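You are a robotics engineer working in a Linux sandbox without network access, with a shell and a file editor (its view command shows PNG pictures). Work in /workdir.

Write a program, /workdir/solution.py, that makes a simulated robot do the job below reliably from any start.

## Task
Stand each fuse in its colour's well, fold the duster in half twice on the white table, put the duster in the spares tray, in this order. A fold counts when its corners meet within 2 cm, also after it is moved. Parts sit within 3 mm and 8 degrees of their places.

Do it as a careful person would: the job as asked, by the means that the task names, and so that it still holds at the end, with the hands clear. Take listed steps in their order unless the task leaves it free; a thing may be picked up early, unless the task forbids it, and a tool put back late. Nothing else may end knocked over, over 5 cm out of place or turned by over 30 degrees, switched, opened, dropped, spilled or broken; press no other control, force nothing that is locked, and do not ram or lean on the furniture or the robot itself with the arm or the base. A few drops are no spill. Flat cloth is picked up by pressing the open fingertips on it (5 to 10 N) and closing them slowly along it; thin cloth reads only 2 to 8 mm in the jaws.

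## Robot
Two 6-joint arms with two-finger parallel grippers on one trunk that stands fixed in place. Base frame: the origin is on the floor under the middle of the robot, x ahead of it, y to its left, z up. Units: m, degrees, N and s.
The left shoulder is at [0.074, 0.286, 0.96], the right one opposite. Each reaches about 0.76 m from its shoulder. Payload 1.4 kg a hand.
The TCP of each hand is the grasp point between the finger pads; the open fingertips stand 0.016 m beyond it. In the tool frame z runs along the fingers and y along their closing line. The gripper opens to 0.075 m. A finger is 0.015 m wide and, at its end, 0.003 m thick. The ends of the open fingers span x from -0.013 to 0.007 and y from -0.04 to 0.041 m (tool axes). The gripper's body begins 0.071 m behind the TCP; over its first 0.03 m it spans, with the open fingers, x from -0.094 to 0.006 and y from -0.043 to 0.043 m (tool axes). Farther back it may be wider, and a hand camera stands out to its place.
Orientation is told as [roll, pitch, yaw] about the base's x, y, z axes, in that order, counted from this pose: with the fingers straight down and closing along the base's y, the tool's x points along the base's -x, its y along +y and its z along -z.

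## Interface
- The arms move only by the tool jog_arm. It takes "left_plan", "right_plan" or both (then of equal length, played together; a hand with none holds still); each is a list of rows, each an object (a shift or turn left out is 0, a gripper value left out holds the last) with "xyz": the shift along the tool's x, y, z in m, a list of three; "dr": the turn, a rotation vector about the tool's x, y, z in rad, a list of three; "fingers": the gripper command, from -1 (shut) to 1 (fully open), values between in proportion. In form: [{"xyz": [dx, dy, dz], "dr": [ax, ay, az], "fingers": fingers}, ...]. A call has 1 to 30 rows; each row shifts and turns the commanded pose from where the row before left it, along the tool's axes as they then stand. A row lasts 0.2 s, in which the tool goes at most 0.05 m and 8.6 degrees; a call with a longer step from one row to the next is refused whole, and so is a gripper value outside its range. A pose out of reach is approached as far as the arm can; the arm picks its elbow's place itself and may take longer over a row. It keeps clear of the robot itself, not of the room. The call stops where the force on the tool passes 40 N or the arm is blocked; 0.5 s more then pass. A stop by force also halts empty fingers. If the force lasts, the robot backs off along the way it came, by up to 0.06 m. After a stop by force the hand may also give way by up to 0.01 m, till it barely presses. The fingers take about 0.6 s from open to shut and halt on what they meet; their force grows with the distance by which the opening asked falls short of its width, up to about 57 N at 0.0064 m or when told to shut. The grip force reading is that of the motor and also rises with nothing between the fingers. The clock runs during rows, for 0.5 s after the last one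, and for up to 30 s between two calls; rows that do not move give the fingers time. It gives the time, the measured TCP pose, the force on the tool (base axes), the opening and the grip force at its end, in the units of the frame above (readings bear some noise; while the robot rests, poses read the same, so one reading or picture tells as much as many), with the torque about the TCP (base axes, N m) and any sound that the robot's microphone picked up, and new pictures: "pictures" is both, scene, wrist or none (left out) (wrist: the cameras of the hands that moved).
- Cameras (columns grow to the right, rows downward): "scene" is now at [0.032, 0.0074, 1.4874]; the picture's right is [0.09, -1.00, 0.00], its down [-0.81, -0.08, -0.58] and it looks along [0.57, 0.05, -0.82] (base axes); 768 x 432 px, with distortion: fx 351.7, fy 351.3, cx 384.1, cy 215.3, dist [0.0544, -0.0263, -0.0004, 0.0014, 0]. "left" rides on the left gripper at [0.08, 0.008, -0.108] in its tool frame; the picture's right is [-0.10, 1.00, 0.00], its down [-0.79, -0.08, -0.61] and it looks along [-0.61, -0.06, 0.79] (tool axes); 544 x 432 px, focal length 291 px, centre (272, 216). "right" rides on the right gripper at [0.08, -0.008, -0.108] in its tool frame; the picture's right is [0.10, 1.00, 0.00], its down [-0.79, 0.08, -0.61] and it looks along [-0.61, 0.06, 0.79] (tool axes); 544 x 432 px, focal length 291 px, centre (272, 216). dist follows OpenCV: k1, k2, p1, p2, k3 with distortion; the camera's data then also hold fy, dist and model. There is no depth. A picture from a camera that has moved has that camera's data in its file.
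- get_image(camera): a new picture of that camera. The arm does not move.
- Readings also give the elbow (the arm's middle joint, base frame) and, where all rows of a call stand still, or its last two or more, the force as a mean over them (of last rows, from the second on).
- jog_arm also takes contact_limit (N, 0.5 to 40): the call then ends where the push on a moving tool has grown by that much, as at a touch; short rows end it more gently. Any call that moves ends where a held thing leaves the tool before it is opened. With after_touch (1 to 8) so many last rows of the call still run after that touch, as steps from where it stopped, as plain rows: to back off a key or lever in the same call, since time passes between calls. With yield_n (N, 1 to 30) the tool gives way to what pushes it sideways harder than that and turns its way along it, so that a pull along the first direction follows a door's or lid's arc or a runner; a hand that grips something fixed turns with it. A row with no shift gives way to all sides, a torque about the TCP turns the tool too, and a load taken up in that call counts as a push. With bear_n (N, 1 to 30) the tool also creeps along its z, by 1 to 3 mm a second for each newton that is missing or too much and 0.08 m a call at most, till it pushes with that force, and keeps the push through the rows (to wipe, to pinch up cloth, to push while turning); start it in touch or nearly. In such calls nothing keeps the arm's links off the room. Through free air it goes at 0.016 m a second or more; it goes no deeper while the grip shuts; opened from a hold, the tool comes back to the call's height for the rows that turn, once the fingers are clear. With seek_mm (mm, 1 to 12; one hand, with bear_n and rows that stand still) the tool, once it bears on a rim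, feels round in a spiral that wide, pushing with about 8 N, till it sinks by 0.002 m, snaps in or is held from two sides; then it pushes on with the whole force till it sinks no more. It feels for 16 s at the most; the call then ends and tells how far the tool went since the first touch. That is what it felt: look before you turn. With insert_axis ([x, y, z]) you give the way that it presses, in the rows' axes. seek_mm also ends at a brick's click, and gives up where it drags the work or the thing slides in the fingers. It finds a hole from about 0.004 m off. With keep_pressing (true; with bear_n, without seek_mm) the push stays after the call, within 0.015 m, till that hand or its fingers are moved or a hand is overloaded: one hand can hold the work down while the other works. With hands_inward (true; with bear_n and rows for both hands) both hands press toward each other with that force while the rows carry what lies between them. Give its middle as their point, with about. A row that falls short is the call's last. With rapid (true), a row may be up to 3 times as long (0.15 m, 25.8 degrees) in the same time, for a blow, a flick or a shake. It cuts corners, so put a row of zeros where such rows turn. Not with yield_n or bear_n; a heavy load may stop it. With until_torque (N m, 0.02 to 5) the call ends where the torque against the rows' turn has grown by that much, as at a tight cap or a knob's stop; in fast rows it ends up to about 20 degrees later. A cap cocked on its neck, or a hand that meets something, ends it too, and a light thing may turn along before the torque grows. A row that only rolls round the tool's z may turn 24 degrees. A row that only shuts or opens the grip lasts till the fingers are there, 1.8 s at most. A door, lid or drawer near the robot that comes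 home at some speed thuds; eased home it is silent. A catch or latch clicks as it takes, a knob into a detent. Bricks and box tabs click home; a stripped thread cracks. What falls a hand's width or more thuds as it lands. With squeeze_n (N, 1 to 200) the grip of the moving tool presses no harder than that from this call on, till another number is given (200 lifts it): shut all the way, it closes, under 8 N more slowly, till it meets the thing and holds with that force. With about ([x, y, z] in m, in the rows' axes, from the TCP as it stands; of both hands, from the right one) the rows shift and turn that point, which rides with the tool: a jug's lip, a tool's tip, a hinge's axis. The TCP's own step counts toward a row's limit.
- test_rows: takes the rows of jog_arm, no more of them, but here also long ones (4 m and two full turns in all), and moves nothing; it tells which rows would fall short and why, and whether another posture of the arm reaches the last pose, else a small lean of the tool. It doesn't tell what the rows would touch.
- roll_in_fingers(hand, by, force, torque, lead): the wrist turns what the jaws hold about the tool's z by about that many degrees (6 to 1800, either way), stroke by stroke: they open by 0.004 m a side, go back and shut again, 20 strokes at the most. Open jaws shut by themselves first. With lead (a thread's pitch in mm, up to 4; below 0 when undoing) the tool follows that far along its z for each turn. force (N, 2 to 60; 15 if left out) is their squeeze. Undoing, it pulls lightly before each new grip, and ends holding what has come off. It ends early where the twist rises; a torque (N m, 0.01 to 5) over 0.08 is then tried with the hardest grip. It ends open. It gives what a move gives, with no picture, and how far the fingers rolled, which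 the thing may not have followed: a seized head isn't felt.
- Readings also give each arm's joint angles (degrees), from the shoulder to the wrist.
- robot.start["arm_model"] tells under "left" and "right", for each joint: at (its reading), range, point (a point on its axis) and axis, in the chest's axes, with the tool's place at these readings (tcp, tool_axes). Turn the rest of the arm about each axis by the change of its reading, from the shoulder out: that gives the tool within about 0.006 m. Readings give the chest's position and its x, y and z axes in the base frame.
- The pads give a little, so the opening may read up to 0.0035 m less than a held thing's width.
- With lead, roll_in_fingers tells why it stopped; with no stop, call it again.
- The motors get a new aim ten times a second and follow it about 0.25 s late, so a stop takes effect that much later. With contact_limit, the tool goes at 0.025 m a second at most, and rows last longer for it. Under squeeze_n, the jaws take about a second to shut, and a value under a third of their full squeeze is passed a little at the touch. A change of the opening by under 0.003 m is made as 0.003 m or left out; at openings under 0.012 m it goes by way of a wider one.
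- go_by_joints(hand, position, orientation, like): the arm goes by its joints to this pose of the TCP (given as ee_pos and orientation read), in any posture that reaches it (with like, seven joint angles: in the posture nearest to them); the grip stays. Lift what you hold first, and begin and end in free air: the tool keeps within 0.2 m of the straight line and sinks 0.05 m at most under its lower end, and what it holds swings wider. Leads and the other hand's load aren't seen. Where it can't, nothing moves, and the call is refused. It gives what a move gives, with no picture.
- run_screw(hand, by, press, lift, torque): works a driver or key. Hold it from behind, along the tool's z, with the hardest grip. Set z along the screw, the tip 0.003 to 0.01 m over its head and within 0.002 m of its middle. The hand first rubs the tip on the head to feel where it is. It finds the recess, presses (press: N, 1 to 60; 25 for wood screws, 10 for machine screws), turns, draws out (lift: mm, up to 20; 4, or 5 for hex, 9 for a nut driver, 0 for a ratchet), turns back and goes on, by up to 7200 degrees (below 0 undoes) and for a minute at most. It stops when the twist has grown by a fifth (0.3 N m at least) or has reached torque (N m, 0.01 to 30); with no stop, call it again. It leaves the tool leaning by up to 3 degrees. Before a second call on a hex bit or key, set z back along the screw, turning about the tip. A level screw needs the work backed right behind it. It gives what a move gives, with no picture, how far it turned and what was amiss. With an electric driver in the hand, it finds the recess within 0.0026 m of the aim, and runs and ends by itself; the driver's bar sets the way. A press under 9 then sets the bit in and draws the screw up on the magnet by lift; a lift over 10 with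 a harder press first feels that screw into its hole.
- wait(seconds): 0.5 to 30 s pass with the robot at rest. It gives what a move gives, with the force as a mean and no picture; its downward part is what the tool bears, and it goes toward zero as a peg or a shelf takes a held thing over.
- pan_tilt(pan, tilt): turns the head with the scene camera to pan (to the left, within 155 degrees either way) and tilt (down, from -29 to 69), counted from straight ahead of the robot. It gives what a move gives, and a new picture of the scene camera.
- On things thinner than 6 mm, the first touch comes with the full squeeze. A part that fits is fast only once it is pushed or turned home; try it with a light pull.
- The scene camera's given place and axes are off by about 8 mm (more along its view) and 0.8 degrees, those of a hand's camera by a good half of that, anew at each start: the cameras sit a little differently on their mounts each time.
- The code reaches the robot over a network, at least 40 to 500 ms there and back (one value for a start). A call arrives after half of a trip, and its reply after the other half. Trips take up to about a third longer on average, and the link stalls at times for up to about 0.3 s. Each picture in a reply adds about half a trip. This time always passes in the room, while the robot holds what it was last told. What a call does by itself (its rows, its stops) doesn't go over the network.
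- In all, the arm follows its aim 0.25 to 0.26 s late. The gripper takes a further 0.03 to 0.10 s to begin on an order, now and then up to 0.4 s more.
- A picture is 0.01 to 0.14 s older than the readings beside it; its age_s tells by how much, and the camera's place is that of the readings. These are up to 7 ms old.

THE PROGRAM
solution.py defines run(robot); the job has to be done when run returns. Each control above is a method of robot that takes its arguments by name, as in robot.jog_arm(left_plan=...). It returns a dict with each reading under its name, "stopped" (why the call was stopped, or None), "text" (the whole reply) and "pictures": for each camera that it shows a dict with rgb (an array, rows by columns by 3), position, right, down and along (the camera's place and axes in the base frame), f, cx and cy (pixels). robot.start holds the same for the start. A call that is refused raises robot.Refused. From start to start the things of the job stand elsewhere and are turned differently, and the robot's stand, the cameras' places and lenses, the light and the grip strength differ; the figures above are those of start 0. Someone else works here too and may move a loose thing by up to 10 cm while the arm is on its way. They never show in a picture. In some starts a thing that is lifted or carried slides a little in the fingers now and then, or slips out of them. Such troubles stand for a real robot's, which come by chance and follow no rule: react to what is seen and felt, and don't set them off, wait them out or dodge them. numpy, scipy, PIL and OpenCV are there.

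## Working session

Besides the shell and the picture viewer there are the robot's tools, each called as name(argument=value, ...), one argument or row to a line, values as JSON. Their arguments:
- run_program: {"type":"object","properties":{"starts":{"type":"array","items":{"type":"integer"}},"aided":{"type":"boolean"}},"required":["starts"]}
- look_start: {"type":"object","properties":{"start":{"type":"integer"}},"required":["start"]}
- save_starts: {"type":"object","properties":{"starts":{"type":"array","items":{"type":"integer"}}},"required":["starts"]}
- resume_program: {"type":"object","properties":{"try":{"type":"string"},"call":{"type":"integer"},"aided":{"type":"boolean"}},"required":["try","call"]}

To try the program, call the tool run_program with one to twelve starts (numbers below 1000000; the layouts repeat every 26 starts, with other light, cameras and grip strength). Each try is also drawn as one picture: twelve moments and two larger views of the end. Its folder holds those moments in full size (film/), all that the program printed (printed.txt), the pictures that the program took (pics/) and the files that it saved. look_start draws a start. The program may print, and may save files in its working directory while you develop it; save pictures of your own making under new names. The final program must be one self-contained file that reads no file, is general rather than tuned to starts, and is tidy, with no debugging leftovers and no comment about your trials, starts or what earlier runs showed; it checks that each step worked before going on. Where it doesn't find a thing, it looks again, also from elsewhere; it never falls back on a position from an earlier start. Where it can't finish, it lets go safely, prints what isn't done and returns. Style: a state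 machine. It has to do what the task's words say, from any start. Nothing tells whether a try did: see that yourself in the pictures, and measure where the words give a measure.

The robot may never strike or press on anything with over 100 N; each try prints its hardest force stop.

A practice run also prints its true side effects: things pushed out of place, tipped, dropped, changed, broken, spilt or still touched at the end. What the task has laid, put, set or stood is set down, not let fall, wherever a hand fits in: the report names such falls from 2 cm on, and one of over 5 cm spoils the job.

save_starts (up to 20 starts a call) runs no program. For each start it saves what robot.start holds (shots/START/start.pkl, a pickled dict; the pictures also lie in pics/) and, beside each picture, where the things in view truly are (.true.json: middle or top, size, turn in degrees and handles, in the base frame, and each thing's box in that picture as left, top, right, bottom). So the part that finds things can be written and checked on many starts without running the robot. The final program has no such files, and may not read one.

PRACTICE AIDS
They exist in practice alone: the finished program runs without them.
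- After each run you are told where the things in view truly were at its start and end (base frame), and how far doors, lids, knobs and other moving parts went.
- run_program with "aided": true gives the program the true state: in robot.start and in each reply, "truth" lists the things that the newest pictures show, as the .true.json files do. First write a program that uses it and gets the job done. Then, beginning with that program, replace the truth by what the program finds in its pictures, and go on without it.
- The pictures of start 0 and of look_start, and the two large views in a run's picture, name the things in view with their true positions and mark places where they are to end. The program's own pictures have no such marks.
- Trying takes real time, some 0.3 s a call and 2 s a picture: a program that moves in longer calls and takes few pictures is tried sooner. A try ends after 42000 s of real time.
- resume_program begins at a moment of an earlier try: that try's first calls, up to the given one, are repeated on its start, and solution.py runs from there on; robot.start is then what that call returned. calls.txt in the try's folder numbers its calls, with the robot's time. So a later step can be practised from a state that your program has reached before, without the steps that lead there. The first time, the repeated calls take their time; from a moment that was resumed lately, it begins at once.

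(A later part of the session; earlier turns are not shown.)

```bash
cd /workdir; cat src/e_job.py
```

```text
# ------------------------------------------------------------------------------------- the job

# Views of the wells for calibrating: yaw, lean to the left, distance, slant.
RING_VIEWS = {'right': ((0, 0, 0.28, 17), (55, 0, 0.24, 17), (95, 0, 0.25, 17), (-55, 0, 0.24, 17),
                        (0, 16, 0.24, 17), (0, -16, 0.24, 17)),
              'left': ((-60, 0, 0.42, 24), (-110, 0, 0.34, 24), (-70, 0, 0.30, 20), (-15, 0, 0.34, 24))}
# Where to look for a fuse, from the middle well: ahead, to the left.
SEARCH_PLACES = ((-0.09, 0), (-0.09, -0.14), (0.03, -0.14), (0.02, 0), (-0.09, 0.16), (0.05, 0.22),
                 (0.16, 0), (-0.05, 0.36))
FUSE_OPENING = 0.042

# The first fold (m): how far inside its corner each hand pinches, and how far behind and to the
# left of the free corner it comes down, so that the held corner falls onto that.
EDGE_PINCH = {'left': 0.045, 'right': 0.034}
EDGE_INSET, EDGE_SHIFT = {'left': 0.016, 'right': 0.01}, -0.013
# The second fold (ahead, to the left, up): where the left hand pinches, from the strip's far right
# corner, and where the fingertips come down, from its near left corner.
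CREASE_PINCH = (-0.022, 0.045)
LANDING = {'left': (0.15, -0.046, 0.031), 'right': (0.042, -0.04, 0.022)}
# The folded duster: where it is held down, from its near right corner; how deep it is gripped.
SQUARE_PIN, SQUARE_BITE = (0.075, 0.115), 0.036
# The least that layers of the duster read in the jaws.
TWO_LAYERS, FOUR_LAYERS = 0.0022, 0.0032


def fuse_hold(fuse, axes):
    """The TCP for gripping a fuse: as deep as its well lets the fingers go, or the ground."""
    hold = fuse.middle + 0.0085 * UP if fuse.lies else fuse.top - 0.017 * UP
    return hold + axes @ [0.004, 0.0, 0.001]


class Job:
    """The state machine. Each state is a method that does a step and returns the next state."""

    def __init__(self, robot):
        self.rig, self.tries = Rig(robot), collections.Counter()
        self.tray = None
        self.loose, self.seated = {}, set()     # the fuses on the table; the colours in their wells
        self.fuse = self.held = None            # the fuse in work, and as it sits in the tool's axes
        self.grasp = None                       # the tool's axes for picking it up and for its well
        self.bench = self.place = None          # where the first and the second fold are made
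        self.duster = self.corners = None       # its near right corner, and the corners to be taken
        self.pinches, self.yaws = {}, {}        # how the hands took the cloth, and how they carry it
        self.span = None                        # between the hands, with the held edge taut
        self.felt = {}                          # the table's height as each hand has felt it
        self.refolds = []                       # what each repeat of the first fold adds to the inset
        self.folds, self.stowed = 0, False

    def run(self, state):
        while state:
            try:
                state = state()
            except (Trouble, self.rig.robot.Refused) as trouble:
                print('Stopped:', trouble)
                state = None if state == self.give_up else self.give_up
        steps = {'stand the fuses in their wells': len(self.seated) == len(COLOURS),
                 'fold the duster twice': self.folds == 2, 'put the duster in the tray': self.stowed}
        to_do = [step for step, done in steps.items() if not done]
        print('Not done: ' + '; '.join(to_do) if to_do else 'The job is done.')

    def attempt(self, what, limit):
        self.tries[what] += 1
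        if self.tries[what] > limit:
            raise Trouble(f'could not {what}')
        return self.tries[what]

    def level(self, height):
        return self.tray.table + height

    def park(self, hands=HANDS):
        """Take hands out of the head's view, but not beyond the ends of the table."""
        right = self.tray.origin[1] - 0.15 if self.tray else -0.38
        places = {'left': np.array([0.27, 0.46, 0.96]), 'right': np.array([0.27, max(right, -0.48), 0.96])}
        away = {hand: (places[hand], tool(0)) for hand in hands
                if np.linalg.norm(self.rig.pose(hand)[0] - places[hand]) > 0.03}
        if away:
            self.rig.travel(away, self.level(0.14) if self.tray else 0.94)

    def turn_head(self, attempt):
        """Look another way, differently at each attempt."""
        pan, tilt = self.rig.robot.start['head pan, tilt']
        self.rig.robot.pan_tilt(pan=pan + (-20, 10, -8)[attempt % 3],
                                tilt=min(tilt + (4, -6)[attempt % 2], 68))

    def give_up(self):
        """Set down what the hands hold, let go and draw back."""
        for hand in HANDS:
            if self.tray and 0.001 < self.rig.opening(hand) < 0.025:
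                position, axes = self.rig.pose(hand)
                self.rig.move({hand: [(at_level(position, self.level(0.02)), axes)]}, contact_limit=4)
            self.rig.grip([hand], FUSE_OPENING)
        self.park()

    # -------------------------------------------------------------------------- calibration

    def find_tray(self):
        attempt = self.attempt('find the tray', 6)
        self.tray = None
        self.park()
        self.rig.grip(HANDS, FULL_OPENING)
        if attempt > 1:
            self.turn_head(attempt)
        view = self.rig.picture('scene')
        self.tray = tray_from_rings(view, find_rings(view))
        return self.calibrate if self.tray else self.find_tray

    def calibrate(self):
        rig, shots, tips, whole = self.rig, [], {}, None
        scene = rig.picture('scene')
        for hand in ('right', 'left'):
            for yaw, lean, distance, slant in RING_VIEWS[hand]:
                pose = viewpoint(hand, self.tray.origin, tool(yaw, lean, 90), distance,
                                 self.level(0.13), slant)
                if pose:
                    rig.travel({hand: pose}, self.level(0.13))
                    view = rig.picture(hand)
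                    rings = find_rings(view, self.tray)
                    shots.append((hand, view, *rig.reading(hand), rings))
                    if len(rings) == len(COLOURS):
                        whole = whole or tray_from_rings(view, rings)
            bare = self.tray.point(-0.02, 0.27 + 0.05 * (hand == 'left'), 0.14)
            rig.travel({hand: within_reach(hand, bare, tool(self.tray.yaw))}, self.level(0.13))
            view, (position, axes) = rig.picture(hand), rig.reading(hand)
            self.park([hand])
            ground = np.max([view.rgb] + [shot[1].rgb for shot in shots if shot[0] == hand], 0)
            pixels = fingertip_pixels(ground, view.project(position + OPEN_APEXES @ axes.T))
            if pixels is not None:
                tips[hand] = view, position, axes, pixels
        if whole is None or len(tips) < 2:
            return self.find_tray
        models, head_errors, tray, misfit = calibrate(
            [shot for shot in shots if shot[4]], tips, (scene, find_rings(scene, whole)), whole)
        note('calibrated', misfit, [len(shot[4]) for shot in shots], tray.origin, tray.yaw)
        if misfit > 2:
            return self.find_tray
        rig.models, rig.head_errors, self.tray = models, head_errors, tray
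        return self.survey_fuses

    # -------------------------------------------------------------------------------- fuses

    def seat(self, colour):
        """A fuse as it stands in its well."""
        well = self.tray.well(colour)
        return Fuse(colour, at_level(well, self.level(WELL_FLOOR + FUSE_LENGTH / 2)), UP, well[2])

    def is_seated(self, view, colour, least=0.21):
        seat = self.seat(colour)
        seen = seat.fitted(view, 0.003 * np.eye(3)[:2], reaches=(3, 2))
        hole = view.sample(self.tray.well(colour) + circle(0.5 * WELL_RADIUS, 8)[0])
        return (colour_name(hole) == colour and seen.support(view) > least
                and gap(seen.middle, seat.middle) < 0.005)

    def note_fuses(self, view, middle, half, wanted=COLOURS, fallen=False):
        """Take note of the fuses round about a place that stand on the table, and, if asked, of
        those that have fallen over or onto the tray; tells their colours."""
        kinds = [(find, height, ground) for ground in (0, WELL_TOP)
                 for find, height in ((standing_fuses, FUSE_LENGTH), (lying_fuses, FUSE_RADIUS))]
        seen = [(support, fuse) for find, height, ground in (kinds if fallen else kinds[:1])
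                for support, fuse in find(view, at_level(middle, self.level(ground + height)), half)
                if support > 0.38 and fuse.colour in set(wanted) - self.seated
                and self.tray.ground(fuse.middle) == ground and self.tray.over_table(fuse.middle)]
        note('  fuses', [(s, f.colour, f.lies, f.middle) for s, f in seen] if fallen else '')
        found = {fuse.colour: fuse for _, fuse in sorted(seen, key=lambda entry: entry[0])}
        self.loose.update(found)
        return set(found)

    def missing(self):
        return set(COLOURS) - self.seated - set(self.loose)

    def survey_fuses(self):
        """See from the head which fuses are in their wells and where the others are."""
        self.park()
        view = self.rig.look('scene')
        self.tray = locate_tray(view, self.tray) or self.tray
        self.seated = {colour for colour in COLOURS if self.is_seated(view, colour)}
        self.note_fuses(view, self.tray.point(0, 0.05), 0.36)
        note('survey', self.seated, {c: f.middle for c, f in self.loose.items()})
        return self.search_fuses if self.missing() else self.choose_fuse

    def search_fuses(self):
        """Look for the fuses that the head doesn't see with the right hand's camera."""
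        attempt = self.attempt('find all the fuses', 14)
        for depth, left in SEARCH_PLACES:
            target = self.tray.point(depth, left)
            poses = [viewpoint('right', target, tool(yaw), 0.28, self.level(0.13), 20)
                     for yaw in np.roll((0, 45, -45, 80), 1 - attempt)]
            if any(poses) and self.missing():
                self.rig.travel({'right': next(filter(None, poses))}, self.level(0.13))
                view = self.rig.look('right')
                self.seated |= {colour for colour in self.missing() if self.is_seated(view, colour, 0.27)}
                self.note_fuses(view, target, 0.25, self.missing(), fallen=True)
        if set(self.loose) - self.seated or not self.missing():
            return self.choose_fuse
        self.turn_head(attempt)
        return self.survey_fuses

    def obstacles(self, colour):
        """The middles of the fuses other than this one."""
        others = [fuse for c, fuse in self.loose.items() if c != colour]
        return np.array([fuse.middle for fuse in others + [self.seat(c) for c in self.seated]]
                        ).reshape(-1, 3)

    def plan_grasp(self, fuse):
        """The cost, and the tool axes for picking a fuse up and for standing it in its well."""
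        others = self.obstacles(fuse.colour)
        yaws = wrapped(heading(fuse.axis) + np.array([0, 180])) if fuse.lies else range(-90, 121, 10)

        def cost(fuse, yaw, lean, opening):
            axes = tool(yaw, lean)
            position = fuse_hold(fuse, axes)
            if not (reachable('right', position, axes) and reachable('right', position + 0.06 * UP, axes)):
                return np.inf
            ahead, aside = Frame(fuse.middle, yaw).local(others)
            room = np.hypot(np.maximum(np.abs(ahead - 0.008) - 0.02, 0),
                            np.maximum(np.abs(aside) - opening / 2 - 0.012, 0)) - FUSE_RADIUS
            return 6000 * max(0, 0.012 - room.min(initial=1)) + 0.1 * abs(yaw - 10)

        best = np.inf, None, None
        for lean in range(-20, 33, 4):
            picks = {yaw: cost(fuse, yaw, lean, FUSE_OPENING) for yaw in yaws}
            puts = {yaw: cost(self.seat(fuse.colour), yaw, lean, 0.034) + 0.2 * abs(yaw - self.tray.yaw)
                    for yaw in range(-60, 91, 10)}
            pick, put = min(picks, key=picks.get), min(puts, key=puts.get)
            total = picks[pick] + puts[put] + max(lean, -2 * lean)
            if total < best[0]:
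                best = total, tool(pick, lean), tool(put, lean)
        return best

    def choose_fuse(self):
        self.loose = {colour: fuse for colour, fuse in self.loose.items() if colour not in self.seated}
        if not self.loose:
            return self.choose_places
        costs = {colour: self.plan_grasp(fuse)[0] + 200 * self.tray.clearance(fuse.middle)
                 + 40 * self.tries[f'pick up the {colour} fuse'] for colour, fuse in self.loose.items()}
        self.fuse = self.loose[min(costs, key=costs.get)]
        return self.approach_fuse

    def approach_fuse(self):
        """Hover over the fuse and see it from close by, till it is where the hand goes down."""
        rig, colour = self.rig, self.fuse.colour
        self.attempt(f'pick up the {colour} fuse', 10)
        cost, *self.grasp = self.plan_grasp(self.fuse)
        if cost == np.inf:
            raise Trouble(f'the {colour} fuse is out of reach')
        hover = fuse_hold(self.fuse, self.grasp[0]) + (0.08 if self.fuse.lies else 0.06) * UP, self.grasp[0]
        rig.travel({'right': hover}, self.level(0.11), opening=FUSE_OPENING)
        view = rig.look('right')
        del self.loose[colour]
        if not (colour in self.note_fuses(view, self.fuse.middle, 0.13)
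                or self.note_fuses(view, self.fuse.middle, 0.13, [colour], fallen=True)):
            return self.search_fuses
        moved, self.fuse = gap(self.fuse.middle, self.loose[colour].middle), self.loose[colour]
        note('fuse', colour, self.fuse.middle, 'moved', moved)
        return self.approach_fuse if moved > 0.012 else self.grasp_fuse

    def grasp_fuse(self):
        rig, axes = self.rig, self.grasp[0]
        position = fuse_hold(self.fuse, axes)
        rig.arrive({'right': (position + 0.04 * UP, axes)})
        if rig.move({'right': [(position, axes)]}, step=0.01, onward=True, contact_limit=8):
            rig.jog({'right': [{'fingers': fingers(2 * FUSE_RADIUS + 0.005)}, {'fingers': -1}]})
            if self.holds_fuse():
                position, axes = rig.pose('right')
                note('grasped', (self.fuse.top - position) @ axes, rig.opening('right'))
                self.held = Fuse(self.fuse.colour, (self.fuse.middle - position) @ axes * [1, 0, 1],
                                 self.fuse.axis @ axes * [1, 0, 1])
                return self.stand_fuse if self.fuse.lies else self.carry_fuse
        return self.withdraw

    def holds_fuse(self):
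        return (abs(self.rig.opening('right') - 2 * FUSE_RADIUS + 0.001) < 0.004
                and self.rig.reply['right_gripper_force'] > 20)

    def withdraw(self):
        """Open the fingers and rise straight up, clear of the fuses."""
        self.rig.grip(['right'], 0.034 if self.rig.opening('right') < 0.03 else FUSE_OPENING)
        position, axes = self.rig.pose('right')
        self.rig.move({'right': [(at_level(position, max(position[2] + 0.05, self.level(0.1))), axes)]},
                      step=0.015)
        del self.loose[self.fuse.colour]
        return self.survey_fuses

    def stand_fuse(self):
        """Lay a fallen fuse down where there is room, take it slantwise, and turn it upright."""
        def room(spot):
            swept = np.linspace(spot.point(-0.11, 0), spot.point(0.11, 0), 9)
            gaps = np.linalg.norm(flat(swept[:, None] - things), axis=2)
            return gaps.min(initial=self.tray.clearance(swept).min())

        def poses(spot):
            laid = turn(np.radians(spot.yaw + 90 - heading(self.grasp[0][:, 1])) * UP) @ self.grasp[0]
            hold = (0.0075 * UP - 0.022 * toward(spot.yaw)) @ tool(spot.yaw, 40)
            stages = (FUSE_RADIUS, 40), (0.04, 40), (0.04, 0), (0.04, -50), (FUSE_LENGTH / 2, -50)
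            return [(spot.point(0, 0, FUSE_RADIUS) - laid @ self.held.middle, laid)] + [
                (spot.point(0, 0, height) + tool(spot.yaw, lean) @ hold, tool(spot.yaw, lean))
                for height, lean in stages]

        rig = self.rig
        duster = Outline(rig.look('scene'), self.tray.point(0.1, 0.5))
        things = np.vstack([self.obstacles(self.fuse.colour), duster.rim])
        spots = [Frame(self.tray.point(depth, left), yaw) for depth, left, yaw in itertools.product(
            np.arange(-0.07, 0.15, 0.04), (0.21, 0.25, 0.29), range(-90, 151, 20))]
        way = next((way for way in map(poses, sorted(spots, key=room, reverse=True))
                    if all(reachable('right', *pose) for pose in way)), None)
        if way is None:
            raise Trouble(f'there is no room to stand the {self.fuse.colour} fuse up')
        note('  stand at', self.tray.local(way[0][0]), heading(way[0][1][:, 1]) - 90)
        rig.travel({'right': (way[0][0] + 0.015 * UP, way[0][1])}, self.level(0.09), step=0.02)
        rig.move({'right': way[:1]}, step=0.008)
        rig.grip(['right'], 0.034)
        rig.move({'right': [(way[1][0] + 0.004 * UP, way[1][1])]}, step=0.008)
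        rig.move({'right': way[1:2]})
        rig.grip(['right'], 0)
        note('  regrasped', rig.opening('right'), 1e3 * (rig.pose('right')[0] - way[1][0]), peek(self, ['right', 'scene']))
        if self.holds_fuse():
            rig.move({'right': way[2:5]}, step=0.012)
            rig.move({'right': way[5:]}, step=0.006)
            note('  stood', 1e3 * (rig.pose('right')[0] - way[5][0]), peek(self, ['right', 'scene']))
        return self.withdraw

    def in_hand(self):
        """The held fuse, in the base frame."""
        position, axes = self.rig.pose('right')
        return Fuse(self.held.colour, position + axes @ self.held.middle, axes @ self.held.axis)

    def upright_at(self, foot, axes):
        """The pose, near these axes, that holds the fuse upright with its foot at a point."""
        axes = turn(np.cross(axes @ self.held.axis, UP)) @ axes
        return foot - axes @ self.held.foot, axes

    def carry_fuse(self):
        """Take the fuse to its well: low where the way is free, else over the other fuses."""
        start, well = self.fuse.foot, self.tray.well(self.fuse.colour)
        others = self.obstacles(self.fuse.colour)

        def free(way):
            points = np.concatenate([np.linspace(a, b, 20) for a, b in zip(way, way[1:])])
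            return np.linalg.norm(flat(points[:, None] - others), axis=2).min(initial=1) > 0.038

        ways = [[start, well]] + [[start, well - depth * toward(self.tray.yaw), well]
                                  for depth in (0.05, 0.09, -0.05)]
        way = next(filter(free, ways), None)
        points = np.concatenate([np.linspace(a, b, 2 + int(gap(a, b) / 0.012))[1:]
                                 for a, b in itertools.pairwise([start] + (way or ways[0]))])
        depth, _ = self.tray.local(points)
        ground = np.where(depth > 0.01, TRAY_HEIGHT, WELL_TOP)
        ground = np.clip(ground + 0.02 - self.tray.clearance(points), 0, ground)
        points[:, 2] = self.level(0.012 + (ground if way else FUSE_LENGTH + 0.004))
        rotation = turn_between(*self.grasp)
        route = [within_reach('right', *self.upright_at(point, turn(share * rotation) @ self.grasp[0]))
                 for point, share in zip(points, np.linspace(0, 1, len(points)))]
        route.append(self.upright_at(well + 0.012 * UP, self.grasp[1]))
        self.rig.move({'right': route}, step=0.02)
        return self.aim_fuse if self.holds_fuse() else self.withdraw

    def aim_fuse(self):
        """See how the fuse sits in the fingers, and where its well is."""
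        self.attempt(f'get the {self.fuse.colour} fuse into its well', 12)
        view, expected = self.rig.look('right'), self.in_hand()
        position, axes = self.rig.pose('right')
        seen = held_fuse(view, expected, axes)
        note('in hand', seen.edge_fit(view), (seen.foot - expected.foot) @ axes,
             np.degrees(np.cross(expected.axis, seen.axis)) @ axes)
        if seen.edge_fit(view) > 0.3:
            self.held = Fuse(seen.colour, (seen.middle - position) @ axes, seen.axis @ axes)
        sunk = self.level(WELL_TOP) - self.in_hand().foot[2]
        if sunk > 0:
            self.rig.shift('right', (sunk + 0.012) * UP, step=0.01)
            return self.aim_fuse if self.holds_fuse() else self.withdraw
        tray = locate_tray(view, self.tray)
        if tray is None:
            self.rig.shift('right', 0.06 * UP)
            tray = locate_tray(self.rig.look('scene'), self.tray)
            if tray is None:
                return self.aim_fuse
        moved, self.tray = gap(tray.well(seen.colour), self.tray.well(seen.colour)), tray
        note('tray moved', moved)
        if moved < 0.012:
            return self.insert_fuse
        self.fuse = self.in_hand()
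        self.grasp[0] = self.rig.pose('right')[1]
        return self.carry_fuse

    def insert_fuse(self):
        rig, colour = self.rig, self.fuse.colour
        well = self.tray.well(colour)
        floor = at_level(well, self.level(WELL_FLOOR))
        rig.arrive({'right': self.upright_at(well + 0.004 * UP, self.grasp[1])}, 0.0007, 6)
        rig.move({'right': [self.upright_at(floor - 0.003 * UP, self.grasp[1])]}, step=0.006, onward=True)
        note('  lowered', 1e3 * (self.in_hand().foot - floor), rig.reply['right_wrist_force'])
        if not self.holds_fuse():
            return self.withdraw
        astray = gap(self.in_hand().foot, floor) > 0.007
        if not astray and 0.003 < self.in_hand().foot[2] - floor[2] < 0.013:
            rig.move({'right': [self.upright_at(floor - 0.016 * UP, self.grasp[1])]}, step=0.006,
                     onward=True)
            note('  pushed', 1e3 * (self.in_hand().foot - floor), rig.reply['right_wrist_force'])
        if astray or self.in_hand().foot[2] > floor[2] + 0.008:
            rig.move({'right': [self.upright_at(well + 0.012 * UP, self.grasp[1])]}, step=0.012,
                     onward=True)
            return self.aim_fuse
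        rig.move({'right': [rig.pose('right')]}, step=0.006, onward=True)
        return self.withdraw
```

```bash
cd /workdir; cat src/f_cloth_job.py
```

```text
    # ------------------------------------------------------------------------ handling cloth

    def holds_cloth(self, hands=HANDS):
        return all(0.0006 < self.rig.opening(hand) < 0.016 for hand in hands)

    def close_look(self, hand, guess, height=0.0, play=0):
        """A corner of the duster as a hand's own camera places it, or None."""
        guess = Corner(at_level(guess.tip, self.felt[hand] + height), guess.bearing)
        corner = Outline(self.rig.look(hand), guess.tip, 0.12, 0.001).square_corner(guess, play)
        note('  corner', hand, corner and (np.round(1e3 * corner.tip, 1), np.round(1e3 * (corner.tip - guess.tip)), corner.bearing - guess.bearing, corner.plainness))
        return corner

    def hover(self, pinches, height=0.06):
        self.rig.travel({hand: within_reach(hand, *tips_at(*pinch.spot(Pinch.OPENING, height)))
                         for hand, pinch in pinches.items()},
                        self.level(height + 0.04), opening=Pinch.OPENING)

    def approach(self, corners, plan, height=0.0):
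        """Hover over corners and see them from close by; gives the pinches planned for them."""
        self.hover({hand: plan(hand, corner) for hand, corner in corners.items()})
        seen = {hand: self.close_look(hand, corner, height, 18) for hand, corner in corners.items()}
        return {hand: plan(hand, seen[hand]) for hand in seen} if all(seen.values()) else None

    def pinch_up(self, pinches):
        """Press the open fingertips down and close them slowly; tells whether they hold cloth."""
        rig = self.rig
        rises = rig.press({hand: pinch.spot(Pinch.OPENING) for hand, pinch in pinches.items()},
                          Pinch.FORCE)
        if rises is None:
            return False
        for hand, pinch in pinches.items():
            pinch.pin = pinch.pin + rises[hand] * UP
            self.felt[hand] = pinch.pin[2] - pinch.thickness
        widths = np.linspace(Pinch.OPENING, 0.015, 8)[1:]
        rig.move({hand: [pressing(hand, *pinch.spot(width), Pinch.FORCE) for width in [*widths, 0.004]]
                  for hand, pinch in pinches.items()}, opening=[*widths, 0], onward=True)
        for hand in pinches:
            if rig.opening(hand) > 0.009 or rig.reply[hand + '_gripper_force'] < 30:
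                rig.grip([hand], 0)
        note('   closed', {h: (round(1e3 * rig.opening(h), 1), p.lean, np.round(1e3 * (rig.fingertips(h) - p.pin)))
                           for h, p in pinches.items()})
        return self.holds_cloth(pinches)

    def scoop(self, way, wide):
        """Slide the right hand's lower fingertip from the table through spots (point, axes), and
        close on the cloth that has come to lie on it; gives how thick that reads."""
        rig = self.rig
        rig.travel({'right': tips_at(*jaws(*way[0], wide, 0.04))}, self.level(0.07), opening=wide)
        rises = rig.press({'right': jaws(*way[0], wide, 0)}, 1)
        if rises is None:
            return 0.0
        for spot in way[1:]:
            force = -0.5 if spot[0][2] > way[0][0][2] else 1
            rig.move({'right': [pressing('right', *jaws(*spot, wide, rises['right']), force)]},
                     step=0.006, onward=True)
            note('   slid', np.round(1e3 * (rig.fingertips('right') - jaws(*spot, wide, rises['right'])[0])), far_tip(self, jaws))
        widths = np.linspace(wide, 0.012, 5)[1:]
        rig.move({'right': [tips_at(*jaws(*way[-1], width, rises['right'] + 0.003)) for width in widths]},
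                 opening=widths - [0.002, 0.003, 0.006, 0.012], onward=True)
        rig.grip(['right'], 0)
        note('   closed', {'right': (round(1e3 * rig.opening('right'), 1), 0)}, peek(self, ['right', 'scene'][:3 - self.folds]), in_tool(self))
        return rig.opening('right') if self.holds_cloth(['right']) else 0.0

    def from_the_right(self, points, slope):
        """Upright-closing axes that point as far to the left as lets the right hand reach points."""
        for by in range(60, 0, -5):
            axes = sidelong(self.tray.yaw + by, slope, -90)
            if all(reachable('right', *tips_at(point, axes), elbow=30) for point in points):
                break
        note('   by', by)
        return axes

    def lead(self, spots, **options):
        """Lead each hand's fingertips through its spots (point, axes), as near as they reach."""
        return self.rig.move({hand: [within_reach(hand, *tips_at(*spot)) for spot in way]
                              for hand, way in spots.items()}, **options)

    def sweep(self, path, step, yaws=None, **options):
        """Lead both hands abreast over the bench: path gives depth, half their span and height."""
        yaws = yaws or self.yaws
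        self.lead({hand: [(self.bench.point(depth, side * half, height), tool(yaws[hand]))
                          for depth, half, height in path] for hand, side in SIDE.items()},
                  step=step, **options)

    def set_down(self, spots):
        """Lead the held cloth through its spots, and to the last of them with care."""
        self.lead({hand: way[:-1] for hand, way in spots.items()}, step=0.012, onward=True)
        self.rig.arrive({hand: within_reach(hand, *tips_at(*way[-1])) for hand, way in spots.items()},
                        passes=2)
        note('   aimed', {h: np.round(1e3 * self.rig.fingertips(h), 1) for h in spots}, peek(self, spots if self.folds else []))

    def let_go(self, hands=HANDS, opening=0.06):
        """Open the fingers and lift them off the cloth."""
        rig = self.rig
        rig.grip(hands, opening)
        self.lead({hand: [(rig.fingertips(hand) + rise * UP, rig.pose(hand)[1]) for rise in (0.002, 0.06)]
                   for hand in hands}, step=0.012, onward=True)

    def slip_out(self, hand, bearing, opening, swing=0 * UP, climb=0.15):
        """Open a hand a little, and draw its lower finger out from under the cloth."""
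        rig = self.rig
        tips, axes = rig.fingertips(hand), rig.pose(hand)[1]
        rig.grip([hand], opening)
        self.lead({hand: [(tips + by * toward(bearing) + rise * UP, turn(by / 0.055 * swing) @ axes)
                          for by, rise in ((0.025, 0.015 * climb), (0.042, 0.045 * climb), (0.055, 0.06))]},
                  step=0.008, onward=True)
        note('   released', peek(self, [hand]))

    def drop_step(self):
        """Lower whatever cloth is held onto the table and let go, to begin anew from how it lies."""
        rig = self.rig
        low = {hand: [(at_level(rig.fingertips(hand), self.level(0.03)), rig.pose(hand)[1])]
               for hand in HANDS if self.holds_cloth([hand])}
        if low:
            self.lead(low, step=0.02)
        self.let_go()
        return self.survey_duster

    # ---------------------------------------------------------------- spreading the duster

    def choose_places(self):
        """Choose the bench (the middle of the near edge of the spread duster), and the place for
        the second fold (the near right corner of the strip): both near, but well on the table."""
        def on_table(*points):
            return all(tray.over_table(point, 0.02) for point in points)

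        tray = self.tray
        benches = [Frame([x, y, tray.table], yaw) for x, y, yaw in itertools.product(
            np.arange(0.3, 0.45, 0.005), np.arange(0.18, 0.3, 0.01), range(2, 16, 2))]
        benches = [bench for bench in benches
                   if on_table(bench.point(-0.01, -0.19), bench.point(-0.01, 0.19))
                   and all(tray.clearance(bench.point(depth, -0.19)) > 0.05 for depth in (0, 0.18, 0.3))]
        places = [Frame([x, y, tray.table], 15) for x, y in itertools.product(
            np.arange(0.385, 0.45, 0.005), np.arange(0.08, 0.15, 0.005))]
        places = [place for place in places if tray.clearance(place.origin) > 0.2
                  and on_table(place.origin, place.point(0, DUSTER_SIDE))]
        if not (benches and places):
            raise Trouble('there is no room within reach to fold the duster')
        self.bench = min(benches, key=lambda bench: bench.origin @ [1, 0.5, 0] + 0.001 * bench.yaw)
        self.place, self.felt = places[0], dict.fromkeys(HANDS, tray.table)
        note('bench', self.bench.origin, self.bench.yaw, self.place.origin)
        return self.survey_duster

    def survey_duster(self):
        """See from the head how the duster lies, and so whether the last step has worked."""
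        self.park(['left'])
        self.park()
        view = self.rig.look('scene')
        outline = Outline(view, self.bench.point(0.2, -0.1), 0.6)
        if outline.area < 0.008:
            self.turn_head(self.attempt('find the duster', 5))
            return self.survey_duster
        self.duster, depth, width = outline.box(self.place.yaw)
        note('survey', self.duster.origin, self.duster.yaw, 'size', depth, width, outline.area / (depth * width))
        self.corners = {hand: outline.farthest(self.duster.yaw + 135 * SIDE[hand]) for hand in HANDS}
        oblong = abs(outline.area / (depth * width) - 1) < 0.08
        long = abs(gap(*[corner.tip for corner in self.corners.values()]) - DUSTER_SIDE) < 0.025
        off_half = np.abs(np.array([depth, width]) - DUSTER_SIDE / 2)
        if self.folds == 2 and oblong and off_half.max() < 0.035:
            over_tray = Outline(view, self.tray.point(TRAY_BAY, 0.2, TRAY_HEIGHT), 0.5)
            note('   in tray', [1e3 * np.array([v.min(), v.max()]) for v in self.tray.local(over_tray.rim)])
            return self.finish if self.tray.clearance(over_tray.rim).max() < 0.01 else self.place_square
        if self.folds and oblong and long and off_half[0] < 0.016:
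            self.folds = 1
            return self.place_strip
        self.folds = 0
        if long and depth > 0.28:
            return self.pinch_edge
        self.corners = outline.plainest_pair()
        return self.pinch_heap

    def pinch_heap(self):
        """Take the two corners that lie plainest."""
        def plan(hand, corner):
            ahead = heading(corner.tip - ARM_BASE[hand])
            return Pinch(hand, corner.inside(0.024), ahead + wrapped(corner.bearing - ahead, 90), 0)

        self.attempt('spread the duster', 6)
        if not self.corners:
            raise Trouble('no two corners of the duster lie free')
        self.pinches = self.approach(self.corners, plan)
        return self.lift_heap if self.pinches and self.pinch_up(self.pinches) else self.drop_step

    def lift_heap(self):
        """Raise the held corners, and turn them to point outward and ahead."""
        halfway = {}
        for hand, pinch in self.pinches.items():
            swing = wrapped(self.bench.yaw + 45 * SIDE[hand] - self.corners[hand].bearing)
            self.yaws[hand] = np.clip(pinch.yaw + swing, -110, 125)
            halfway[hand] = (pinch.yaw + self.yaws[hand]) / 2
        self.lead({hand: [pinch.spot(0, 0.025)] for hand, pinch in self.pinches.items()},
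                  step=0.012, onward=True)
        self.sweep([(0.16, 0.13, 0.16)], 0.03, halfway)
        return self.spread if self.holds_cloth() else self.drop_step

    def spread(self):
        """Let the duster hang from its corners, and lay it down away from the robot."""
        self.sweep([(0.12, 0.15, 0.3), (0.06, 0.16, 0.39), (0, 0.16, 0.39)], 0.03)
        self.sweep([*np.linspace((0.01, 0.162, 0.35), (0.3, 0.162, 0.08), 7), (0.32, 0.162, 0.03)], 0.022)
        self.let_go()
        return self.survey_duster

    # ---------------------------------------------------------------------- the first fold

    def pinch_edge(self):
        """Take the near corners of the spread duster."""
        def plan(hand, corner):
            return Pinch(hand, corner.inside(EDGE_PINCH[hand]), corner.bearing - 90 * SIDE[hand], SIDE[hand])

        self.attempt('make the first fold', 9)
        self.refolds = []
        self.pinches = self.approach(self.corners, plan)
        return self.lift_edge if self.pinches and self.pinch_up(self.pinches) else self.drop_step

    def lift_edge(self):
        """Raise the held corners, and turn them as they are to be laid down."""
        self.yaws = {hand: self.bench.yaw + 45 * SIDE[hand] for hand in HANDS}
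        self.lead({hand: [(pinch.pin + 0.025 * UP, tool(pinch.yaw, pinch.lean))]
                   for hand, pinch in self.pinches.items()}, step=0.012, onward=True)
        if not self.holds_cloth():
            return self.drop_step
        self.sweep([(0.03, 0.16, 0.15)], 0.03)
        return self.lay_half

    def lay_half(self):
        """Let the duster hang, and lay its lower half down with the free edge toward the robot.

        Drawing the held edge taut tells how far from its corners the hands have it."""
        rig = self.rig
        self.attempt('lay the duster out', 16)
        self.sweep([(0, 0.166, 0.3), (-0.06, 0.169, 0.405)], 0.03)
        self.sweep([(-0.04, 0.169, 0.38), *np.linspace((0.05, 0.169, 0.328), (0.27, 0.169, 0.11), 6)],
                   0.022, onward=True)
        self.sweep([(0.27, 0.186, 0.11)], 0.006, onward=True)
        self.span = gap(*[rig.fingertips(hand) for hand in HANDS])
        self.sweep([(0.27, self.span / 2 - 0.005, 0.11)], 0.008, onward=True)
        note('taut', round(1e3 * self.span), [round(1e3 * rig.opening(hand), 1) for hand in HANDS])
        return self.fold_back if self.holds_cloth() else self.drop_step

    def arc(self, corners, yaw, *stages):
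        """The hands' spots on their way round the first crease to the free corners.

        Each stage tells how far round (degrees), and how much slack the cloth has there. The left
        hand has gathered more cloth, and so keeps nearer to the crease."""
        ways, inward = {}, (DUSTER_SIDE - self.span) / 2 + 0.004
        gathered = sum(self.refolds) + 0.4 * max(0, 0.35 - self.span)
        for hand, corner in corners.items():
            free = Frame(at_level(corner.tip, self.felt[hand]), yaw)
            crease, ways[hand] = Frame(free.point(DUSTER_SIDE / 2, EDGE_SHIFT - SIDE[hand] * inward), yaw), []
            for angle, slack in stages:
                radius = DUSTER_SIDE / 2 - EDGE_INSET[hand] - slack
                if hand == 'left':
                    radius -= gathered + np.interp(angle, (150, 167), (0.012, 0))
                ways[hand].append((crease.point(*radius * toward(angle)[[0, 2, 1]]),
                                   tool(yaw + 45 * SIDE[hand])))
        return ways

    def fold_back(self):
        """Bring the held corners back onto the free ones."""
        outline = Outline(self.rig.look('scene'), self.bench.point(0.1, 0), 0.35)
        if outline.area < 0.03:
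            return self.drop_step
        left, right = (outline.farthest(self.bench.yaw + 135 * SIDE[hand]).tip for hand in HANDS)
        yaw, middle = heading(left - right) - 90, (left + right) / 2
        depth, along = Frame(middle, yaw).local(outline.rim)
        crooked = np.ptp(depth[(depth < 0.06) & (np.abs(along) < 0.165)])
        note('laid', middle, yaw, gap(left, right), crooked)
        if abs(gap(left, right) - DUSTER_SIDE) > 0.035 or gap(middle, self.bench.origin) > 0.16:
            return self.drop_step
        if crooked > 0.014 and self.tries['lay the duster out'] % 4:
            return self.lay_half
        edge = Frame(middle, yaw - 3.5)
        free = {hand: Corner(edge.point(0, side * DUSTER_SIDE / 2), edge.yaw + 135 * side)
                for hand, side in SIDE.items()}
        self.lead(self.arc(free, yaw, (88, 0.031), (107, 0.02), (124, 0.014)), step=0.016)
        seen = {}
        for stage in (150, 0.018), (159, 0.015), (146, 0.036), (160, 0.005):
            self.lead(self.arc(free, yaw, stage), step=0.014)
            seen = {hand: seen.get(hand) or self.close_look(hand, free[hand]) for hand in HANDS}
            free = {hand: seen[hand] or free[hand] for hand in HANDS}
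            if all(seen.values()):
                break
        self.set_down(self.arc(free, yaw, (167, 0.006), (172, 0.005)))
        self.duster = Frame(free['right'].tip, yaw)
        return self.check_crease

    def check_crease(self):
        """See, before letting go, whether the left end is doubled evenly; if not, fold again.

        Where its upper layer overhangs, the left hand then keeps nearer to the crease."""
        rig, yaw = self.rig, self.duster.yaw
        end = Frame(at_level(rig.fingertips('left'), self.felt['left'] + LAYER), yaw)
        outer, inner = end.point(0.09, -0.03), at_level(end.point(0.09, -0.085), self.level(LAYER))
        at_end = Outline(rig.look('left'), outer, 0.16, 0.001).across(outer, yaw) or 0
        width = Outline(rig.look('scene'), inner, 0.2).across(inner, yaw) or 0.19
        note('   crease left', at_end)
        note('   crease scene', width)
        overhangs = 0.176 < width < at_end + 0.0015
        if (overhangs or not 0.176 < width < 0.196) and len(self.refolds) < 3:
            self.refolds.append(0.007 if overhangs else 0)
            return self.lay_half
        self.let_go(opening=FULL_OPENING)
        self.folds = 1
        return self.survey_duster

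    # --------------------------------------------------------------------- the second fold

    def place_strip(self):
        """Slide the strip, under a fingertip at each end, to where both hands reach its right end."""
        def plan(hand, corner):
            return Pinch(hand, corner.inside(0.05), corner.bearing - 90 * SIDE[hand], 0, 2)

        rig = self.rig
        self.attempt('make the second fold', 6)
        pinches = self.approach(self.corners, plan, LAYER)
        if not pinches:
            return self.survey_duster
        span, starts, ends, axes = gap(pinches['left'].pin, pinches['right'].pin), {}, {}, {}
        for hand, pinch in pinches.items():
            starts[hand] = pinch.pin + 0.03 * toward(pinch.yaw - 45 * SIDE[hand])
            ends[hand] = at_level(self.place.point(0.065, 0.036 + span * (hand == 'left')), pinch.pin[2])
            yaw = heading(starts[hand] + ends[hand] - 2 * ARM_BASE[hand])
            lean = max(Pinch(hand, point, yaw, 0).lean for point in (starts[hand], ends[hand]))
            axes[hand] = tool(yaw, lean + 6 * (hand == 'right'))
        rig.travel({hand: tips_at(starts[hand] + 0.04 * UP, axes[hand]) for hand in HANDS},
                   self.level(0.04), opening=0)
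        rises = rig.press({hand: (starts[hand], axes[hand]) for hand in HANDS}, 4)
        if rises is None:
            return self.drop_step
        rig.move({hand: [pressing(hand, ends[hand] + rises[hand] * UP, axes[hand], 4)] for hand in HANDS},
                 step=0.008, onward=True)
        self.let_go(opening=0)
        return self.raise_end

    def raise_end(self):
        """Pinch the strip's right end at its crease in the left hand, and raise it a little."""
        def plan(hand, corner):
            pin = Frame(corner.tip, corner.bearing + 45).point(*CREASE_PINCH)
            pinch = Pinch(hand, at_level(pin, self.felt[hand]), corner.bearing + 45, -1, 2)
            pinch.lean += 6
            return pinch

        place, yaw = self.place, self.place.yaw
        self.lead({'left': [(place.point(0.1, 0.3, 0.1), tool(yaw)),
                            (place.point(0.19, 0.25, 0.08), tool(yaw))],
                   'right': [(place.point(0.02, 0, 0.11), sidelong(yaw + 40, 60, -70)),
                             (place.point(-0.005, -0.025, 0.07), sidelong(yaw + 55, 35, -90))]})
        self.pinches = self.approach({'left': Corner(place.point(0.18, 0), yaw - 45)}, plan, 3 * LAYER)
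        corner = self.close_look('right', Corner(place.origin, yaw - 135), 2 * LAYER)
        if not (corner and self.pinches and self.pinch_up(self.pinches)):
            return self.drop_step
        self.duster = Frame(at_level(corner.tip, self.felt['right']), yaw)
        pinch = self.pinches['left']
        self.lead({'left': [(Frame(pinch.pin, yaw).point(-0.001 * share, 0, 0.032 * share),
                             stance(yaw, pinch.lean, 34 * share)) for share in (0.4, 1)]},
                  step=0.012, onward=True)
        return self.take_corners

    def take_corners(self):
        """Run a finger of the right hand under the raised end to its two corners, and take them."""
        end = self.duster
        corner = self.close_look('right', Corner(end.point(0.015, 0.003), end.yaw - 135), 2 * LAYER, 12)
        drawn = np.clip(end.local(corner.tip)[0], 0.008, 0.045) if corner else 0.024
        note('   end', end.point(drawn, -0.008), far_tip(self, None, None), drawn)
        entry = end.local(self.rig.fingertips('left'))[0] - 0.063
        way = ((entry, -0.02, 0, 55), (entry, 0.046, 0, 55), (entry - 0.005, 0.046, 0.024, 55),
               (drawn + 0.02, 0.022, 0.004, 19))
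        held = self.scoop([(end.point(*spot), sidelong(end.yaw + by, 28, -90)) for *spot, by in way], 0.064)
        return self.fold_over if held > TWO_LAYERS else self.drop_step

    def fold_over(self):
        """Lift the right end, which draws the strip along, and turn it over onto the left end."""
        def spots(origins, *stages):
            """Each stage: how far left and up, and the right hand's bearing, slope and roll."""
            return {hand: [(Frame(origins[hand], yaw).point(0, left, height),
                            stance(yaw - 26, 0, 50) if hand == 'left' else sidelong(yaw + by, slope, roll))
                           for left, height, by, slope, roll in stages] for hand in HANDS}

        def landings():
            return {hand: Frame(at_level(end.origin, self.felt[hand]), yaw).point(*LANDING[hand])
                    for hand in HANDS}

        rig, yaw = self.rig, self.place.yaw
        grips = {hand: at_level(rig.fingertips(hand), self.felt[hand]) for hand in HANDS}
        self.lead(spots(grips, (-0.02, 0.05, 19, 32, -75), (-0.16, 0.085, 12, 35, -45),
                        (-0.215, 0.13, 5, 35, -20), (-0.25, 0.15, 0, 35, -10)), step=0.014, onward=True)
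        outline = Outline(rig.look('scene'), self.place.point(0.1, 0, 0.003), 0.25)
        if outline.area < 0.012 or not self.holds_cloth():
            return self.drop_step
        end = outline.left_end(yaw)
        note('   stack', end.origin, end.yaw, end.local(rig.fingertips('right')), in_tool(self))
        yaw, ahead = end.yaw, end.local(rig.fingertips('right'))[0] - LANDING['right'][0]
        end = Frame(end.point(np.clip(ahead, -0.014, -0.002), 0), yaw)
        self.lead(spots(landings(), (-0.135, 0.105, -6, 38, 30), (-0.08, 0.062, -12, 38, 60)),
                  step=0.014, onward=True)
        end = self.left_end_from_close(end)
        self.set_down(spots(landings(), (-0.045, 0.035, -14, 38, 60), (-0.014, 0.01, -17, 38, 85),
                            (0, 0, -17, 38, 85)))
        note('   landed', in_tool(self))
        self.slip_out('left', yaw + 90, 0.026)
        aside = rig.fingertips('left') + 0.1 * toward(yaw + 80) + 0.02 * UP
        self.lead({'left': [(aside, stance(yaw - 10, 15, 45))]})
        note('   alone', in_tool(self))
        self.slip_out('right', yaw + 110, 0.016, np.radians(20) * UP)
        self.folds = 2
        return self.survey_duster

    def left_end_from_close(self, end):
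        """The strip's near left corner, bettered by what the right hand's camera sees of its edges."""
        point = at_level(end.point(0.04, -0.04), self.felt['right'] + 2 * LAYER)
        outline = Outline(self.rig.look('right'), point, 0.12, 0.001)
        near = outline.border(point, end.yaw + 180)
        note('   near', None if near is None else end.local(near), peek(self, ['scene']))
        if near is not None:
            end = Frame(end.point(np.clip(end.local(near)[0], -0.015, 0.015), 0), end.yaw)
        left = outline.border(end.point(0.045, -0.025), end.yaw + 90)
        note('   left', None if left is None else end.local(left))
        if left is not None:
            end = Frame(end.point(0, 0.6 * np.clip(end.local(left)[1] - 0.004, -0.012, 0.01)), end.yaw)
        return end

    # ----------------------------------------------------------------------- into the tray

    def place_square(self):
        """Slide the folded duster into line with the bay, under the left fingertips, which stay on it."""
        rig, tray = self.rig, self.tray
        self.attempt('put the duster in the tray', 5)
        goal = Frame(tray.point(TRAY_BAY - 0.11, TRAY_HALF_WIDTH + 0.18), tray.yaw)
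        start, end = (Pinch('left', at_level(frame.point(*SQUARE_PIN), self.felt['left']),
                            frame.yaw - 30, 0, 4) for frame in (self.duster, goal))
        start.lean = end.lean = max(start.lean, end.lean) + 4
        self.hover({'left': start}, 0.03)
        rises = rig.press({'left': start.spot(Pinch.OPENING)}, 4)
        if rises is None:
            return self.drop_step
        rig.move({'left': [pressing('left', *end.spot(Pinch.OPENING, rises['left']), 4)]},
                 step=0.012, onward=True)
        self.duster = goal
        return self.take_square

    def take_square(self):
        """Take the folded duster by its right edge, which is the second crease."""
        rig, lookout = self.rig, self.duster.point(-0.005, -0.025, 0.07)
        rig.travel({'right': tips_at(lookout, self.from_the_right([lookout], 35))},
                   self.level(0.12), opening=0)
        guess = Corner(at_level(self.duster.origin, self.felt['right'] + 3 * LAYER), self.duster.yaw - 135)
        outline = Outline(rig.look('right'), guess.tip, 0.12, 0.001)
        if outline.area < 0.004:
            return self.drop_step
        corner = outline.square_corner(guess, 6) or outline.farthest(guess.bearing)
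        note('  corner', 'right', np.round(1e3 * corner.tip, 1), np.round(1e3 * (corner.tip - guess.tip)), corner.bearing - guess.bearing, corner.plainness)
        square = Frame(at_level(corner.tip, self.felt['right']), (corner.bearing + 135 + self.duster.yaw) / 2)
        again = (self.attempt('take up the folded duster', 9) - 1) % 3
        bite = SQUARE_BITE + 0.005 * again
        way = [square.point(*spot)
               for spot in ((0.165, -0.022), (0.165, bite), (0.09, bite + 0.011), (0.09, bite))]
        axes = self.from_the_right([point + rise * UP for point in way for rise in (0.02, 0.07)], 18)
        if self.scoop([(point, axes) for point in way], 0.048) < FOUR_LAYERS - 0.0003 * again:
            self.slip_out('right', heading(axes @ WRIST_IN_TOOL), 0.02)
            return self.take_square if again < 2 else self.drop_step
        self.let_go(['left'], Pinch.OPENING)
        self.park(['left'])
        return self.stow

    def stow(self):
        """Draw the duster along the table, over the tray's rim and into its bay."""
        def point(left, height):
            along = np.interp(left, (0.15, first), (TRAY_BAY, depth))
            return at_level(tray.point(along, left), self.felt['right'] + height)

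        rig, tray = self.rig, self.tray
        depth, first = tray.local(rig.fingertips('right'))
        way = [point(*stage)
               for stage in ((first - 0.02, 0.03), (0.17, 0.065), (0.1, 0.065), (0, 0.05), (-0.035, 0.04))]
        axes = self.from_the_right(way + [point(-0.08, 0.026)], 38)
        self.lead({'right': [(stage, axes) for stage in way]}, step=0.01, onward=True)
        outline = Outline(rig.look('scene'), tray.point(TRAY_BAY, 0, 0.02), 0.3)
        if not self.holds_cloth(['right']) or outline.area < 0.008:
            return self.drop_step
        tips, (depths, lefts) = tray.local(rig.fingertips('right')), tray.local(outline.rim)
        end = tray.point(tips[0] + np.clip(TRAY_BAY - (depths.min() + depths.max()) / 2, -0.03, 0.03),
                         np.clip(tips[1] + 0.094 - lefts.max(), -0.085, -0.045))
        note('   last', tips, tray.local(end), outline.box(tray.yaw)[0].yaw - tray.yaw)
        self.set_down({'right': [(at_level(end, self.felt['right'] + height), axes)
                                 for height in (0.034, 0.026)]})
        back = heading(axes @ WRIST_IN_TOOL)
        self.slip_out('right', back, 0.02, np.radians(24) * toward(back - 90), 0.5)
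        return self.survey_duster

    def finish(self):
        self.stowed = True
```

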